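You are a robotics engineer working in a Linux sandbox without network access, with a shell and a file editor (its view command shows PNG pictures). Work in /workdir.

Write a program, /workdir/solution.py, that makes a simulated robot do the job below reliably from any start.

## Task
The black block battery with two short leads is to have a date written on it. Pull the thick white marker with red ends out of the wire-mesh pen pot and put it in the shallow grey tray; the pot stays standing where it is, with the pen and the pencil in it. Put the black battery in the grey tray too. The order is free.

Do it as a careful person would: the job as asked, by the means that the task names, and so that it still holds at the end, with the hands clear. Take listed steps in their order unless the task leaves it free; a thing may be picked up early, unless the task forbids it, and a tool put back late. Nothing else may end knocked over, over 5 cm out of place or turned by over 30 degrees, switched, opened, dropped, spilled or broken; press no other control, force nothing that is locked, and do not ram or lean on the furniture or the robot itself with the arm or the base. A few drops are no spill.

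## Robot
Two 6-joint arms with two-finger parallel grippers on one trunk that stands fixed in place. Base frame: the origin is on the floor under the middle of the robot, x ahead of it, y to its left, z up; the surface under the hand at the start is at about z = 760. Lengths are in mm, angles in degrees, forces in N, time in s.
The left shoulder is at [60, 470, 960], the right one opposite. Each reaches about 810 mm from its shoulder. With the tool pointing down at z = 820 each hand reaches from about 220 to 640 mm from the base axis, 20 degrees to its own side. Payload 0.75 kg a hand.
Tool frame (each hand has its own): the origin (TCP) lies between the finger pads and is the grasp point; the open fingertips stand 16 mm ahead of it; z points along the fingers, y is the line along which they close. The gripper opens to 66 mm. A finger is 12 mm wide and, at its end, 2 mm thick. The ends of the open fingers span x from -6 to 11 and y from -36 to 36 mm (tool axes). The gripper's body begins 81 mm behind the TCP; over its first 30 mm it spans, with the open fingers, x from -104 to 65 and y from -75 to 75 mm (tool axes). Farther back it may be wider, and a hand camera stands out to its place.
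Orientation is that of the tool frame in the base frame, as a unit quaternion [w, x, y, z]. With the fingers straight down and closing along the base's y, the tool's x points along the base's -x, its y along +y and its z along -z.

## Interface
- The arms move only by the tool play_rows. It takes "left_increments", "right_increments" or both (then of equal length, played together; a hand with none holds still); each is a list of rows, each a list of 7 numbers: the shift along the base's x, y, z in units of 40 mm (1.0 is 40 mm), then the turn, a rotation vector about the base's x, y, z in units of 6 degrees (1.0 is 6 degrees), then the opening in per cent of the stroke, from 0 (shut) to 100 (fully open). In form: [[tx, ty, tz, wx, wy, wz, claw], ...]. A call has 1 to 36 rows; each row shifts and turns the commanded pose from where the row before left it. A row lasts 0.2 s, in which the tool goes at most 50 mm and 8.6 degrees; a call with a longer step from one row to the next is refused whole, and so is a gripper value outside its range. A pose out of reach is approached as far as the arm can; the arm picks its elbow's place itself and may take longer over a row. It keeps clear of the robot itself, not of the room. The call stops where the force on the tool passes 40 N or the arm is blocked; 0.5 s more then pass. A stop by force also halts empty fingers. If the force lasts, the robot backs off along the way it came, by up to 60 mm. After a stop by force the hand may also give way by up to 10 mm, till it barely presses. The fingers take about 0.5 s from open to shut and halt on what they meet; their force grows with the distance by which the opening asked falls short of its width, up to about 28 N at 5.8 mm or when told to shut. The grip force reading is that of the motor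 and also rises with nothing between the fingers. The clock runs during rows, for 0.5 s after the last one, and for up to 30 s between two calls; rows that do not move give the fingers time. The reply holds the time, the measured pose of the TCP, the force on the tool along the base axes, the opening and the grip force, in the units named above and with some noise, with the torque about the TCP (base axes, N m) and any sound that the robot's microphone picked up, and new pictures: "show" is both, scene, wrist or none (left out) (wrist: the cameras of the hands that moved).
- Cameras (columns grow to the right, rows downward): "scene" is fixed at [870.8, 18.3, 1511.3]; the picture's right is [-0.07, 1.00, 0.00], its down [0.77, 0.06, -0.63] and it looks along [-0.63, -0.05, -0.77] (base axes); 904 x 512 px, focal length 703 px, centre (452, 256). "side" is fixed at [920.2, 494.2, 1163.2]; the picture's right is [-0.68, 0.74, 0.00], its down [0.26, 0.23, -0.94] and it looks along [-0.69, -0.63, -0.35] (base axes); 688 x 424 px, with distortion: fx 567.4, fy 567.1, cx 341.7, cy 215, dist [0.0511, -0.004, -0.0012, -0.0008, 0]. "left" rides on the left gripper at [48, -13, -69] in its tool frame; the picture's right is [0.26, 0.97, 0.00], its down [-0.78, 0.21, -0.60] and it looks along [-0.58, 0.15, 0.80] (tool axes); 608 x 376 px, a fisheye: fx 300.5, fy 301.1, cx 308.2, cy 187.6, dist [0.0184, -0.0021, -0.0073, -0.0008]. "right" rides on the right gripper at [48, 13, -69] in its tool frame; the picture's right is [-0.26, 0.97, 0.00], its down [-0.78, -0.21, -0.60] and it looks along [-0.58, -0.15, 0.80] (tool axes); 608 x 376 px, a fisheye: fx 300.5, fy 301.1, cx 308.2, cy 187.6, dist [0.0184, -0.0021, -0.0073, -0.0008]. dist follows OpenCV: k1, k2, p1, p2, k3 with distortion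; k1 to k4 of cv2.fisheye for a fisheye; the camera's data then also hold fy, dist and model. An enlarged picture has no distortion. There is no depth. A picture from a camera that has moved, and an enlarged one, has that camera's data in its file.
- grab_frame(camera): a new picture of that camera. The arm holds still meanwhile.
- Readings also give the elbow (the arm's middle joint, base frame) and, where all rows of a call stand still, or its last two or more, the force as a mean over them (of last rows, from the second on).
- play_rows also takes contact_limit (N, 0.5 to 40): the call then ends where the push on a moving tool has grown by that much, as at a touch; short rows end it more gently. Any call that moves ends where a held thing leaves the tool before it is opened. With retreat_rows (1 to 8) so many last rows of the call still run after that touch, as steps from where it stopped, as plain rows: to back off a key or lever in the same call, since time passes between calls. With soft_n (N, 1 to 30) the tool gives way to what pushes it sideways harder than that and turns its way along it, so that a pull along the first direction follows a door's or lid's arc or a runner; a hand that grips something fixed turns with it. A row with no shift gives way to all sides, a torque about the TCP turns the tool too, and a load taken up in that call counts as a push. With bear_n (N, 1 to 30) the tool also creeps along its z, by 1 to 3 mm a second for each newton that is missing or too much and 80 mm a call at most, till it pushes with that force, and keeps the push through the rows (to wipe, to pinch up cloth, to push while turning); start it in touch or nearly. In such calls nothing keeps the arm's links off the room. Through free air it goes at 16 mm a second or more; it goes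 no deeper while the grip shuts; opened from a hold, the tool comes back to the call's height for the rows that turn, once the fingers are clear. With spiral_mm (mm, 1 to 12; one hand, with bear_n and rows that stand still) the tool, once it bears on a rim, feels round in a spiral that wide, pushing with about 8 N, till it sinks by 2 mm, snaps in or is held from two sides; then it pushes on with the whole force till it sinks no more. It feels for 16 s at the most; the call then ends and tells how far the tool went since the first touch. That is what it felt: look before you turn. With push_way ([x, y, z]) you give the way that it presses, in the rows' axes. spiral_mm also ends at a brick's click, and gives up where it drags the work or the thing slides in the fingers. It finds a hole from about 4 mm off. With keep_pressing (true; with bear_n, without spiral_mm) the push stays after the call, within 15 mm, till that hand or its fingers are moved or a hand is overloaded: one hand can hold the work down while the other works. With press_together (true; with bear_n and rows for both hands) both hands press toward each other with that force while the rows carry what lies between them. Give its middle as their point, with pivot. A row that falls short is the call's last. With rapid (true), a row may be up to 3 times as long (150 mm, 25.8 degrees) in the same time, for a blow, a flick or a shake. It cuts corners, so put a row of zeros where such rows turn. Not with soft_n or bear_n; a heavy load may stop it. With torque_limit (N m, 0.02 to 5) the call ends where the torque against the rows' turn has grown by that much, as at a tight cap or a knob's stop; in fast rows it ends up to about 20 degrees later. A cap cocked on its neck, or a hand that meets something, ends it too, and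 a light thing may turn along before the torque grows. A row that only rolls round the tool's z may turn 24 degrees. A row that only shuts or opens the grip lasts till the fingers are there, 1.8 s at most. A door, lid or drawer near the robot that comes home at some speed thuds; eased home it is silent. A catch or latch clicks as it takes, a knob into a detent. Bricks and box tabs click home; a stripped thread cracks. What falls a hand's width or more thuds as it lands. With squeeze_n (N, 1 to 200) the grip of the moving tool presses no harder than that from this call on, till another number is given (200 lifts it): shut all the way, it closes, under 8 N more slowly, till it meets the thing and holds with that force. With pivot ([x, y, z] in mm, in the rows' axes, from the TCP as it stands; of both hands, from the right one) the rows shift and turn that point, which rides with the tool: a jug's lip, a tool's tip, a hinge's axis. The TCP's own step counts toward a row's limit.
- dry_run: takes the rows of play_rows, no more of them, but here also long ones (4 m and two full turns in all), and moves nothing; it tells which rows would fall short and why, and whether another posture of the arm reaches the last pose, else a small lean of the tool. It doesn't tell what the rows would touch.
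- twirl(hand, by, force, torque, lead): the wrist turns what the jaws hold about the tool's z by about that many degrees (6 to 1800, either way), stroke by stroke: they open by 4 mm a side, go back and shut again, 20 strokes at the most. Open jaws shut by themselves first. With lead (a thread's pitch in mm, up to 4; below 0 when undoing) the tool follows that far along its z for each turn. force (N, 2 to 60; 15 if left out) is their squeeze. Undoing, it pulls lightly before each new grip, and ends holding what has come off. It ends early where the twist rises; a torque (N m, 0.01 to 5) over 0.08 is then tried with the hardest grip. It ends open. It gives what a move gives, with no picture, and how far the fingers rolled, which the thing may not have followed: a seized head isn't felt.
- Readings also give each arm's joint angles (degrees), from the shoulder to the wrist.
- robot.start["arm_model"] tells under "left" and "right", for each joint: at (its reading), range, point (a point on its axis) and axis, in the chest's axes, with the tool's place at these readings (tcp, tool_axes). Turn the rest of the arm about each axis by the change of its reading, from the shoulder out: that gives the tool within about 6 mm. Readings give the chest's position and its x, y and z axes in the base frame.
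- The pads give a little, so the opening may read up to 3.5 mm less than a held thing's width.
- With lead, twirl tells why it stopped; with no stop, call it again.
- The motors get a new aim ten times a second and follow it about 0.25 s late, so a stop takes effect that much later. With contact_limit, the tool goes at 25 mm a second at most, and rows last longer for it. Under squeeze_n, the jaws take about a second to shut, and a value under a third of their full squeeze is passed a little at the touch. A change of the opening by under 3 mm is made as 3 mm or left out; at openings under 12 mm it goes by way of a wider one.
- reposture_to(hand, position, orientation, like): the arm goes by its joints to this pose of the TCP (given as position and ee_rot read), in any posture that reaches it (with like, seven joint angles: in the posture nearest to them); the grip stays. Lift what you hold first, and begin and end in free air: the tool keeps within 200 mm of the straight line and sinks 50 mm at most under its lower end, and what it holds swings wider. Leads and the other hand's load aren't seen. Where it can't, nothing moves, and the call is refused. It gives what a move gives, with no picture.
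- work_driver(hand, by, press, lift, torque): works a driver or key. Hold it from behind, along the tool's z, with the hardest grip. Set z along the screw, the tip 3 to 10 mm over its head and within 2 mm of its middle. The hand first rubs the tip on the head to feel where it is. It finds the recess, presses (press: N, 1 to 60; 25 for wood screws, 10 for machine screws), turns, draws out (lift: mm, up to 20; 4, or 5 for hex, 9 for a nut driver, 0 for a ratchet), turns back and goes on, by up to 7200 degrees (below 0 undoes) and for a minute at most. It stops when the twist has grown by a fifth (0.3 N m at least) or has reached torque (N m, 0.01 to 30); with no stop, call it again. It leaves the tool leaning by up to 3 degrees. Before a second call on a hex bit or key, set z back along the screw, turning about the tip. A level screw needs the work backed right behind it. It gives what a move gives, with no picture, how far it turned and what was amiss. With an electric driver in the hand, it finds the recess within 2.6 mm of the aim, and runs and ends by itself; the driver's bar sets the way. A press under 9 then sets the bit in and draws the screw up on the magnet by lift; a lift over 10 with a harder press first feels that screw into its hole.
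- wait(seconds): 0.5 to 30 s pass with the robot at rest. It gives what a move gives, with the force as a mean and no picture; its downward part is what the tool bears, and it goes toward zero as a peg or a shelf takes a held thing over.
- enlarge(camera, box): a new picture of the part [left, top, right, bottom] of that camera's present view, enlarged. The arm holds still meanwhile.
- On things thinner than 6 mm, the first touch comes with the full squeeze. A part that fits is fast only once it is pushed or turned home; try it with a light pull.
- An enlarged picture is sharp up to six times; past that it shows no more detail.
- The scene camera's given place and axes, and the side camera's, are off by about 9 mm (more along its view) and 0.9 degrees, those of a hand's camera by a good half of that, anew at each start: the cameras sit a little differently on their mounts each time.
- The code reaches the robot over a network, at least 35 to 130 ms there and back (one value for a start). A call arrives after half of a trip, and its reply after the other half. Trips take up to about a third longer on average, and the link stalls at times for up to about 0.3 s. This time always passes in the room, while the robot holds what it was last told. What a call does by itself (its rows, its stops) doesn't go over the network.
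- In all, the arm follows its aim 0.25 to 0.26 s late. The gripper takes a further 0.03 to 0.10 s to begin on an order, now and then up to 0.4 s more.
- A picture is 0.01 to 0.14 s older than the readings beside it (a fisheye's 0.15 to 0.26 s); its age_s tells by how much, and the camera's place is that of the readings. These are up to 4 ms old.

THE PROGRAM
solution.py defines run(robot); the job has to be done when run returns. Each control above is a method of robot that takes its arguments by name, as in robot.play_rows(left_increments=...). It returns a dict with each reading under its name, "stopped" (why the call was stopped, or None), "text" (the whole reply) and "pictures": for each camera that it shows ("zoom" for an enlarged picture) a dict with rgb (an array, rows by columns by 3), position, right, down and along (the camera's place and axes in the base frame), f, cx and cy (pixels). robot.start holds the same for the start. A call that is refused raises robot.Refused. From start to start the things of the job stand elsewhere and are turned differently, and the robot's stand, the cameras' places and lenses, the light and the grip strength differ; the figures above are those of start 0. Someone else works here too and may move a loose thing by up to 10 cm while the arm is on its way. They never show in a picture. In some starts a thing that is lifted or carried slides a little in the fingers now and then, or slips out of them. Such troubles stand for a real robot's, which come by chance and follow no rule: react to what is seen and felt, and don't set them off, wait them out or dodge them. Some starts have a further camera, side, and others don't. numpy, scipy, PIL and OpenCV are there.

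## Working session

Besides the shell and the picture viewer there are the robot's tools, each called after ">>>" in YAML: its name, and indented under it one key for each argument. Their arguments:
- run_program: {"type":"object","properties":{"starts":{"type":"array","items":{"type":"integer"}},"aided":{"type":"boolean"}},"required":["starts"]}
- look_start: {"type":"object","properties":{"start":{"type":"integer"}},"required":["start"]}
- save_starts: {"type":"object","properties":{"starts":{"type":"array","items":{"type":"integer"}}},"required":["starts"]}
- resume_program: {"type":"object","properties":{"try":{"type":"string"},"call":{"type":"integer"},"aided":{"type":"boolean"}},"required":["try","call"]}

Start 0 reads:
time: 0.0
left_position: [366.1, 202.3, 1032.6]
left_ee_rot: [-0.004, 0.001, 1.0, 0.004]
left_force: [0.2, 0.3, 0.4]
left_wrist_torque: [0.03, -0.02, -0.01]
left_gripper_width: 66.1
left_finger_force: 0.0
left_joint angles: [41.2, 9.7, 0.0, 82.8, 0.0, 88.2, 41.0]
left_elbow: [142.0, 397.9, 1246.0]
right_position: [385.3, -161.4, 981.6]
right_ee_rot: [-0.004, -0.002, 1.0, -0.005]
right_force: [0.2, 0.0, -0.2]
right_wrist_torque: [0.03, -0.04, -0.01]
right_gripper_width: 66.1
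right_finger_force: 0.0
right_joint angles: [43.5, 19.1, 0.0, 79.1, 0.0, 82.6, 43.2]
right_elbow: [172.2, -364.0, 1224.0]
chest position: [0.1, -0.3, 960.1]
chest axes: [[1.0, 0.0, 0.0], [0.0, 1.0, 0.0], [0.0, 0.0, 1.0]]
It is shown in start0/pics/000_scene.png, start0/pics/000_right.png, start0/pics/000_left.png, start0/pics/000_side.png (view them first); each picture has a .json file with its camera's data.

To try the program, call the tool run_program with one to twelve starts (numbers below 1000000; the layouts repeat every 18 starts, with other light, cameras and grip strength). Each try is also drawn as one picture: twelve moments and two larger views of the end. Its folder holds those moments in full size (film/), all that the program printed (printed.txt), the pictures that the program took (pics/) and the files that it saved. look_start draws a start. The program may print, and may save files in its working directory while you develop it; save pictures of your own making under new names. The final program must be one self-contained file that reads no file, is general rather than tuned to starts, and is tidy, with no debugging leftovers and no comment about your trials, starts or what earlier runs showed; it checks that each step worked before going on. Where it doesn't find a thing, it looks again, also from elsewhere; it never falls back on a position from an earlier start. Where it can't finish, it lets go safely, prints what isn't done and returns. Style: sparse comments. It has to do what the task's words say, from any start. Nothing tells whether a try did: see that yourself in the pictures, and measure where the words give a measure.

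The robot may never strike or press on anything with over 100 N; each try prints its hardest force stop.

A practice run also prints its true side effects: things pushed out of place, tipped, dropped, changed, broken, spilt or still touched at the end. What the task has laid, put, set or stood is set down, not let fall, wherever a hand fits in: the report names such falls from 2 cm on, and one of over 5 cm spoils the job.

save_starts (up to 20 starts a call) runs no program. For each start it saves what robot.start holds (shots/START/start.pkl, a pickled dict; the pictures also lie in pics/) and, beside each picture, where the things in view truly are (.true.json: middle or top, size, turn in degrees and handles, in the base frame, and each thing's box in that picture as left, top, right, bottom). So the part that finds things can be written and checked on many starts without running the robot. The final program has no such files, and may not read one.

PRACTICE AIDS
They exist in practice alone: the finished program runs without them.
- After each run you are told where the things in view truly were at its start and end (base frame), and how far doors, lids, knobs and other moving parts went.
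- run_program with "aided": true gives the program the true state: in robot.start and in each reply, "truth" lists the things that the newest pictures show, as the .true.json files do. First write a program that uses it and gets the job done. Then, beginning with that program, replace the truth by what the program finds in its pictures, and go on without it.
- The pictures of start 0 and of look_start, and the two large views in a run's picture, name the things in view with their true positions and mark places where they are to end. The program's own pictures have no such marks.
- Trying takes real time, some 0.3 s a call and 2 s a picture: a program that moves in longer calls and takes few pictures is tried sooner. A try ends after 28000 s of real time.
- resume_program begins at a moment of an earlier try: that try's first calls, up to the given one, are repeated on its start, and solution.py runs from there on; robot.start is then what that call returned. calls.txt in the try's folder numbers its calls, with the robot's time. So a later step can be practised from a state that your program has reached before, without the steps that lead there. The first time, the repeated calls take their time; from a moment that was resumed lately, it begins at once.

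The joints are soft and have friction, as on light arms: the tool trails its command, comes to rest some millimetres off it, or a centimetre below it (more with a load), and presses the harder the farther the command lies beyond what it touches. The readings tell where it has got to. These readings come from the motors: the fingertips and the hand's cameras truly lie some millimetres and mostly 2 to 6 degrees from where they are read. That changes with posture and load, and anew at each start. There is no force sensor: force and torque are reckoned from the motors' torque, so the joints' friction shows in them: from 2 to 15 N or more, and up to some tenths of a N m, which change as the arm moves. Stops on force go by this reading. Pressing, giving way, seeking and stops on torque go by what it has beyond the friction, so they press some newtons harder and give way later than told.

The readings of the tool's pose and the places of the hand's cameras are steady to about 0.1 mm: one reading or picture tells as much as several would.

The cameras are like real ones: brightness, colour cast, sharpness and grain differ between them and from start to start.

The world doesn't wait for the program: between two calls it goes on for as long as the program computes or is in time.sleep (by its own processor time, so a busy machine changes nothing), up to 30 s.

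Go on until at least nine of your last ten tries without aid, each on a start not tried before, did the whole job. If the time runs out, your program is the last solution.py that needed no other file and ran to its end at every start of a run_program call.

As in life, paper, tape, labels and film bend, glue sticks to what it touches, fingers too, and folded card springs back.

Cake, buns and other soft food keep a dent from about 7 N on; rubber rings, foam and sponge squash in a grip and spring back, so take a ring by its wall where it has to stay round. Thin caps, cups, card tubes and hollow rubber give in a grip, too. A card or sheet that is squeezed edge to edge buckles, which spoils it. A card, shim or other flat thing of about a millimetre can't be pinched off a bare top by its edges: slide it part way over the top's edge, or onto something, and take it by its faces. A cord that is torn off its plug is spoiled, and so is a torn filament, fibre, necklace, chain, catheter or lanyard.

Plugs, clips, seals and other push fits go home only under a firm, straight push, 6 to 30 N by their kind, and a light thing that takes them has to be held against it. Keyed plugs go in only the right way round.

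```bash
cd /workdir; ls -la . start0 start0/pics; cat start0/pics/*.json; nproc; free -g; python3 -c "import cv2,scipy,numpy;print(cv2.__version__,scipy.__version__,numpy.__version__)"; pip list 2>/dev/null
```

```text
.:
total 16
drwxr-xr-x  4 agent agent 4096 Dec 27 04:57 .
drwxr-xr-x 22 root  root  4096 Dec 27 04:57 ..
drwxr-xr-x  2 agent agent 4096 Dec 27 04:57 pics
drwxr-xr-x  3 agent agent 4096 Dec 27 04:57 start0

start0:
total 12
drwxr-xr-x 3 agent agent 4096 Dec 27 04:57 .
drwxr-xr-x 4 agent agent 4096 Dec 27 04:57 ..
drwxr-xr-x 2 agent agent 4096 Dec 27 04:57 pics

start0/pics:
total 1672
drwxr-xr-x 2 agent agent   4096 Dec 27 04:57 .
drwxr-xr-x 3 agent agent   4096 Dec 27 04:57 ..
-rw-r--r-- 1 agent agent    272 Jan  1  1970 000_left.json
-rw-r--r-- 1 agent agent 318056 Jan  1  1970 000_left.png
-rw-r--r-- 1 agent agent    277 Jan  1  1970 000_right.json
-rw-r--r-- 1 agent agent 338704 Jan  1  1970 000_right.png
-rw-r--r-- 1 agent agent    195 Jan  1  1970 000_scene.json
-rw-r--r-- 1 agent agent 629328 Jan  1  1970 000_scene.png
-rw-r--r-- 1 agent agent    275 Jan  1  1970 000_side.json
-rw-r--r-- 1 agent agent 395758 Jan  1  1970 000_side.png
{"position": [319.6, 188.7, 1102.8], "right": [-0.252, 0.9677, 0.0104], "down": [0.7812, 0.197, 0.5923], "along": [0.5711, 0.1574, -0.8057], "f": 300.5, "cx": 308.2, "cy": 187.6, "fy": 301.1, "dist": [0.0184, -0.0021, -0.0073, -0.0008], "model": "fisheye", "age_s": 0.237}{"position": [338.6, -147.4, 1051.4], "right": [0.2537, 0.9672, -0.0112], "down": [0.7815, -0.1981, 0.5917], "along": [0.5701, -0.1588, -0.8061], "f": 300.5, "cx": 308.2, "cy": 187.6, "fy": 301.1, "dist": [0.0184, -0.0021, -0.0073, -0.0008], "model": "fisheye", "age_s": 0.217}{"position": [870.8, 18.3, 1511.3], "right": [-0.0738, 0.9973, 0.0], "down": [0.7718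, 0.0571, -0.6333], "along": [-0.6316, -0.0467, -0.7739], "f": 703.4, "cx": 452.0, "cy": 256.0, "age_s": 0.041}{"position": [920.2, 494.2, 1163.2], "right": [-0.6765, 0.7364, 0.0], "down": [0.2556, 0.2348, -0.9378], "along": [-0.6906, -0.6344, -0.3471], "f": 567.4, "cx": 341.7, "cy": 215.0, "fy": 567.1, "dist": [0.0511, -0.004, -0.0012, -0.0008, 0], "model": "radial", "age_s": 0.048}2
               total        used        free      shared  buff/cache   available
Mem:               3           0           3           0           0           3
Swap:              0           0           0
4.12.0 1.16.1 2.3.5
```

View /workdir/start0/pics/000_scene.png

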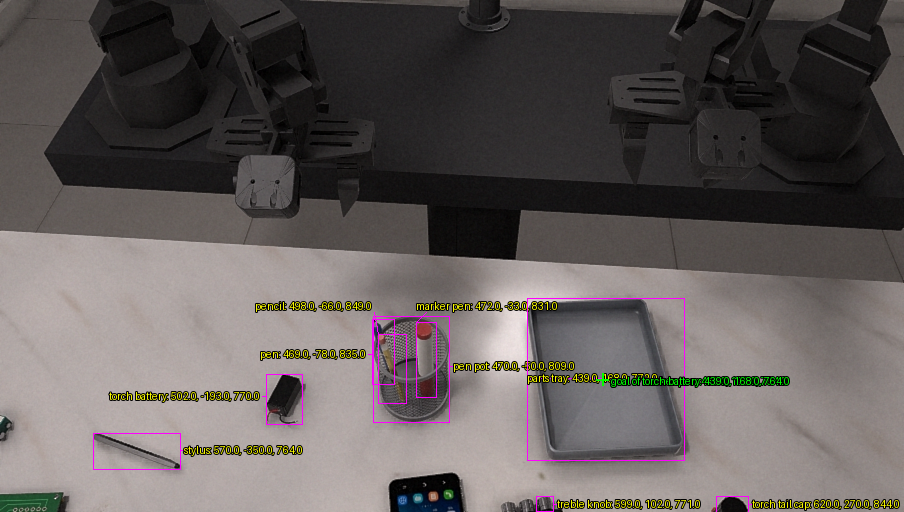

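View /workdir/start0/pics/000_right.png

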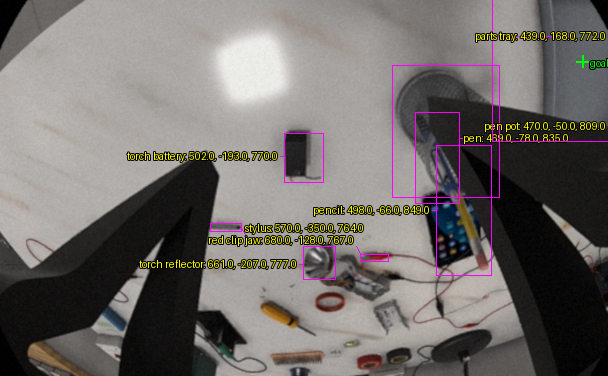

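View /workdir/start0/pics/000_left.png

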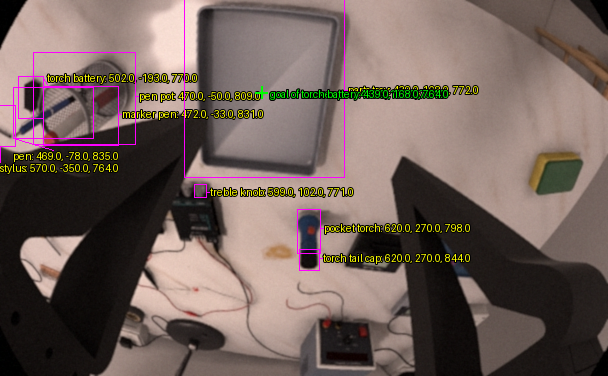

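View /workdir/start0/pics/000_side.png

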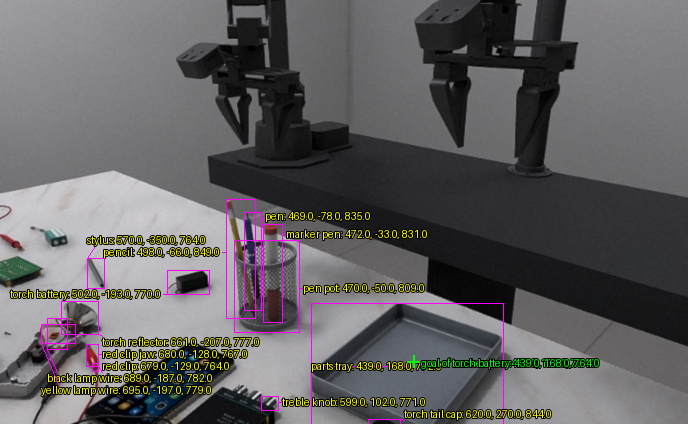

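>>> save_starts:
  starts: [0,1,2,3,4,5,6,7,8,9,10,11,12,13,14,15,16,17]

```text
shots/0: start.pkl, pics/000_scene.true.json, pics/000_right.true.json, pics/000_left.true.json, pics/000_side.true.json
shots/1: start.pkl, pics/000_scene.true.json, pics/000_right.true.json, pics/000_left.true.json, pics/000_side.true.json
shots/2: start.pkl, pics/000_scene.true.json, pics/000_right.true.json, pics/000_left.true.json, pics/000_side.true.json
shots/3: start.pkl, pics/000_scene.true.json, pics/000_right.true.json, pics/000_left.true.json, pics/000_side.true.json
shots/4: start.pkl, pics/000_scene.true.json, pics/000_right.true.json, pics/000_left.true.json, pics/000_side.true.json
shots/5: start.pkl, pics/000_scene.true.json, pics/000_right.true.json, pics/000_left.true.json, pics/000_side.true.json
shots/6: start.pkl, pics/000_scene.true.json, pics/000_right.true.json, pics/000_left.true.json, pics/000_side.true.json
shots/7: start.pkl, pics/000_scene.true.json, pics/000_right.true.json, pics/000_left.true.json, pics/000_side.true.json
shots/8: start.pkl, pics/000_scene.true.json, pics/000_right.true.json, pics/000_left.true.json, pics/000_side.true.json
shots/9: start.pkl, pics/000_scene.true.json, pics/000_right.true.json, pics/000_left.true.json, pics/000_side.true.json
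shots/10: start.pkl, pics/000_scene.true.json, pics/000_right.true.json, pics/000_left.true.json, pics/000_side.true.json
shots/11: start.pkl, pics/000_scene.true.json, pics/000_right.true.json, pics/000_left.true.json, pics/000_side.true.json
shots/12: start.pkl, pics/000_scene.true.json, pics/000_right.true.json, pics/000_left.true.json, pics/000_side.true.json
shots/13: start.pkl, pics/000_scene.true.json, pics/000_right.true.json, pics/000_left.true.json, pics/000_side.true.json
shots/14: start.pkl, pics/000_scene.true.json, pics/000_right.true.json, pics/000_left.true.json, pics/000_side.true.json
shots/15: start.pkl, pics/000_scene.true.json, pics/000_right.true.json, pics/000_left.true.json, pics/000_side.true.json
shots/16: start.pkl, pics/000_scene.true.json, pics/000_right.true.json, pics/000_left.true.json, pics/000_side.true.json
shots/17: start.pkl, pics/000_scene.true.json, pics/000_right.true.json, pics/000_left.true.json, pics/000_side.true.json
```

```bash
cd /workdir; ls shots/0 shots/0/pics; cat shots/0/pics/000_scene.true.json; echo; python3 -c "
import pickle,pprint
s=pickle.load(open('shots/0/start.pkl','rb'))
for k,v in s.items():
    if k=='pictures':
        for c,p in v.items(): print(c,{a:(b.shape if a=='rgb' else b) for a,b in p.items()})
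    else: print(k,':',v)
"
```

```text
shots/0:
pics
start.pkl

shots/0/pics:
000_left.json
000_left.png
000_left.true.json
000_right.json
000_right.png
000_right.true.json
000_scene.json
000_scene.png
000_scene.true.json
000_side.json
000_side.png
000_side.true.json
{"time_s": 0.0, "things": [{"name": "marker pen", "centre": [472.0, -33.0, 831.0], "size": [135.0, 20.0, 18.0], "yaw": 17.0, "tilt": 90, "foot_top_z": [764.0, 899.0], "box": [416, 322, 436, 397]}, {"name": "parts tray", "top": [439.0, 168.0, 764.0], "size": [194.0, 144.0], "yaw": 7.0}, {"name": "torch battery", "centre": [502.0, -193.0, 770.0], "size": [58.0, 41.0, 20.0], "yaw": -13.0, "tilt": 0, "foot_top_z": [760.0, 780.0], "box": [266, 374, 302, 424]}, {"name": "pen", "centre": [469.0, -78.0, 835.0], "size": [142.0, 12.0, 10.0], "yaw": 92.0, "tilt": 97, "foot_top_z": [763.0, 906.0], "box": [372, 319, 394, 384]}, {"name": "pencil", "centre": [498.0, -66.0, 849.0], "size": [172.0, 8.0, 8.0], "yaw": 151.0, "tilt": 96, "foot_top_z": [763.0, 935.0], "box": [378, 334, 406, 403]}, {"name": "pen pot", "centre": [470.0, -50.0, 809.0], "size": [80.0, 80.0, 98.0], "yaw": -90.0, "tilt": 0, "foot_top_z": [760.0, 858.0], "box": [373, 316, 449, 422]}, {"name": "parts tray", "centre": [439.0, 168.0, 772.0], "size": [200.0, 150.0, 25.0], "yaw": 7.0, "tilt": 0, "foot_top_z": [760.0, 785.0], "box": [527, 298, 684, 460]}, {"name": "torch tail cap", "centre": [620.0, 270.0, 844.0], "size": [25.0, 25.0, 16.0], "yaw": -90.0, "tilt": 0, "foot_top_z": [836.0, 852.0], "box": [716, 496, 748, 512]}, {"name": "stylus", "centre": [570.0, -350.0, 764.0], "size": [111.0, 8.0, 7.0], "yaw": 75.0, "tilt": 0, "foot_top_z": [760.0, 767.0], "box": [93, 433, 180, 469]}, {"name": "torch reflector", "centre": [661.0, -207.0, 777.0], "size": [46.0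, 45.0, 23.0], "yaw": -58.0, "tilt": 69, "foot_top_z": [752.0, 802.0]}, {"name": "pocket torch", "centre": [620.0, 270.0, 798.0], "size": [35.0, 35.0, 76.0], "yaw": -90.0, "tilt": 0, "foot_top_z": [760.0, 836.0]}, {"name": "treble knob", "centre": [599.0, 102.0, 771.0], "handles": [[598.0, 102.0, 771.0]], "moves": "turns", "axis": [0.98, 0.22, 0.0], "pivot": [606.0, 103.0, 771.0], "now": 50.0, "shut_open": [-135.0, 135.0], "box": [536, 496, 553, 511]}, {"name": "black lamp wire", "centre": [689.0, -187.0, 782.0], "corners": [[711.0, -174.0, 771.0], [693.0, -170.0, 778.0], [675.0, -202.0, 782.0], [683.0, -208.0, 788.0]], "top_z": 789.0}, {"name": "red clip jaw", "centre": [680.0, -128.0, 767.0], "handles": [[681.0, -123.0, 770.0]], "moves": "turns", "axis": [-0.96, 0.27, 0.0], "pivot": [677.0, -139.0, 767.0], "now": -0.0, "shut_open": [0.0, 14.0]}, {"name": "red clip", "centre": [679.0, -129.0, 764.0], "size": [12.0, 7.0, 48.0], "yaw": 164.0, "tilt": 96, "foot_top_z": [758.0, 771.0]}, {"name": "yellow lamp wire", "centre": [695.0, -197.0, 779.0], "corners": [[705.0, -203.0, 781.0], [713.0, -178.0, 774.0], [668.0, -196.0, 777.0], [692.0, -209.0, 780.0]], "top_z": 782.0}]}
stopped : None
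text : time: 0.0
left_position: [366.1, 202.3, 1032.6]
left_ee_rot: [-0.004, 0.001, 1.0, 0.004]
left_force: [0.2, 0.3, 0.4]
left_wrist_torque: [0.03, -0.02, -0.01]
left_gripper_width: 66.1
left_finger_force: 0.0
left_joint angles: [41.2, 9.7, 0.0, 82.8, 0.0, 88.2, 41.0]
left_elbow: [142.0, 397.9, 1246.0]
right_position: [385.3, -161.4, 981.6]
right_ee_rot: [-0.004, -0.002, 1.0, -0.005]
right_force: [0.2, 0.0, -0.2]
right_wrist_torque: [0.03, -0.04, -0.01]
right_gripper_width: 66.1
right_finger_force: 0.0
right_joint angles: [43.5, 19.1, 0.0, 79.1, 0.0, 82.6, 43.2]
right_elbow: [172.2, -364.0, 1224.0]
chest position: [0.1, -0.3, 960.1]
chest axes: [[1.0, 0.0, 0.0], [0.0, 1.0, 0.0], [0.0, 0.0, 1.0]]
time : 0.0
left_position : [366.1, 202.3, 1032.6]
left_ee_rot : [-0.004, 0.001, 1.0, 0.004]
left_force : [0.2, 0.3, 0.4]
left_wrist_torque : [0.03, -0.02, -0.01]
left_gripper_width : 66.1
left_finger_force : 0.0
left_joint angles : [41.2, 9.7, 0.0, 82.8, 0.0, 88.2, 41.0]
left_elbow : [142.0, 397.9, 1246.0]
right_position : [385.3, -161.4, 981.6]
right_ee_rot : [-0.004, -0.002, 1.0, -0.005]
right_force : [0.2, 0.0, -0.2]
right_wrist_torque : [0.03, -0.04, -0.01]
right_gripper_width : 66.1
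right_finger_force : 0.0
right_joint angles : [43.5, 19.1, 0.0, 79.1, 0.0, 82.6, 43.2]
right_elbow : [172.2, -364.0, 1224.0]
chest position : [0.1, -0.3, 960.1]
chest axes : [[1.0, 0.0, 0.0], [0.0, 1.0, 0.0], [0.0, 0.0, 1.0]]
scene {'position': array([ 870.8,   18.3, 1511.3]), 'right': array([-0.0738,  0.9973,  0.    ]), 'down': array([ 0.7718,  0.0571, -0.6333]), 'along': array([-0.6316, -0.0467, -0.7739]), 'f': 703.4, 'cx': 452.0, 'cy': 256.0, 'age_s': 0.041, 'rgb': (512, 904, 3)}
right {'position': array([ 338.6, -147.4, 1051.4]), 'right': array([ 0.2537,  0.9672, -0.0112]), 'down': array([ 0.7815, -0.1981,  0.5917]), 'along': array([ 0.5701, -0.1588, -0.8061]), 'f': 300.5, 'cx': 308.2, 'cy': 187.6, 'fy': 301.1, 'dist': array([ 0.0184, -0.0021, -0.0073, -0.0008]), 'model': 'fisheye', 'age_s': 0.217, 'rgb': (376, 608, 3)}
left {'position': array([ 319.6,  188.7, 1102.8]), 'right': array([-0.252 ,  0.9677,  0.0104]), 'down': array([0.7812, 0.197 , 0.5923]), 'along': array([ 0.5711,  0.1574, -0.8057]), 'f': 300.5, 'cx': 308.2, 'cy': 187.6, 'fy': 301.1, 'dist': array([ 0.0184, -0.0021, -0.0073, -0.0008]), 'model': 'fisheye', 'age_s': 0.237, 'rgb': (376, 608, 3)}
side {'position': array([ 920.2,  494.2, 1163.2]), 'right': array([-0.6765,  0.7364,  0.    ]), 'down': array([ 0.2556,  0.2348, -0.9378]), 'along': array([-0.6906, -0.6344, -0.3471]), 'f': 567.4, 'cx': 341.7, 'cy': 215.0, 'fy': 567.1, 'dist': array([ 0.0511, -0.004 , -0.0012, -0.0008,  0.    ]), 'model': 'radial', 'age_s': 0.048, 'rgb': (424, 688, 3)}
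arm_model : {'left': {'at': [41.19, 9.74, 0.0, 82.8, -0.01, 88.16, 41.04], 'range': [[-175.0, 175.0], [-104.0, 70.0], [0.0, 0.0], [2.0, 178.0], [-175.0, 175.0], [-105.0, 126.0], [-175.0, 175.0]], 'point': [[60.0, 470.0, -48.1], [60.0, 470.0, 0.0], [60.0, 470.0, 0.0], [142.3, 397.9, 285.6], [292.7, 266.3, 276.8], [367.9, 200.5, 272.3], [366.9, 201.4, 167.6]], 'axis': [[0.0, 0.0, -1.0], [0.6586, 0.7525, 0.0], [0.0, 0.0, 0.0], [0.6586, 0.7525, 0.0], [-0.7517, 0.658, 0.0443], [0.6586, 0.7525, 0.0001], [0.0091, -0.0081, 0.9999]], 'slides': [False, False, False, False, False, False, False], 'tcp': [366.1, 202.2, 72.6], 'tool_axes': [[-1.0, 0.0019, 0.0083], [0.002, 1.0, 0.0081], [-0.0083, 0.0081, -0.9999]]}, 'right': {'at': [43.49, 19.08, 0.0, 79.11, -0.03, 82.6, 43.21], 'range': [[-175.0, 175.0], [-104.0, 70.0], [0.0, 0.0], [2.0, 178.0], [-175.0, 175.0], [-105.0, 126.0], [-175.0, 175.0]], 'point': [[60.0, -470.0, -48.0], [60.0, -470.0, 0.0], [60.0, -470.0, 0.0], [172.0, -363.8, 264.1], [315.6, -227.5, 235.5], [387.4, -159.4, 221.3], [386.4, -160.4, 116.6]], 'axis': [[0.0, 0.0, 1.0], [-0.6883, 0.7254, 0.0], [0.0, 0.0, 0.0], [-0.6883, 0.7254, 0.0], [0.718, 0.6813, -0.1425], [-0.6883, 0.7254, -0.0005], [-0.0096, -0.0099, -0.9999]], 'slides': [False, False, False, False, False, False, False], 'tcp': [385.5, -161.4, 21.6], 'tool_axes': [[-1.0, -0.0043, 0.0089], [-0.0044, 0.9999, -0.0098], [-0.0088, -0.0099, -0.9999]]}}
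```

```bash
cd /workdir; mkdir -p v; cat > mont.py <<'E'
import pickle,cv2,numpy as np,sys
def load(i): return pickle.load(open(f'shots/{i}/start.pkl','rb'))
def grid(ims,n):
    h=max(i.shape[0] for i in ims); w=max(i.shape[1] for i in ims)
    ims=[cv2.copyMakeBorder(i,0,h-i.shape[0],0,w-i.shape[1],cv2.BORDER_CONSTANT) for i in ims]
    while len(ims)%n: ims.append(np.zeros_like(ims[0]))
    return np.vstack([np.hstack(ims[k:k+n]) for k in range(0,len(ims),n)])
if __name__=='__main__':
  for g in range(3):
    ims=[]
    for i in range(g*6,g*6+6):
        im=load(i)['pictures']['scene']['rgb'][...,::-1].copy()
        cv2.putText(im,str(i),(10,30),0,1,(0,255,255),2)
        ims.append(im)
    cv2.imwrite(f'v/scene{g}.png',grid(ims,2))
E
python3 mont.py
```

```text
(no output)
```

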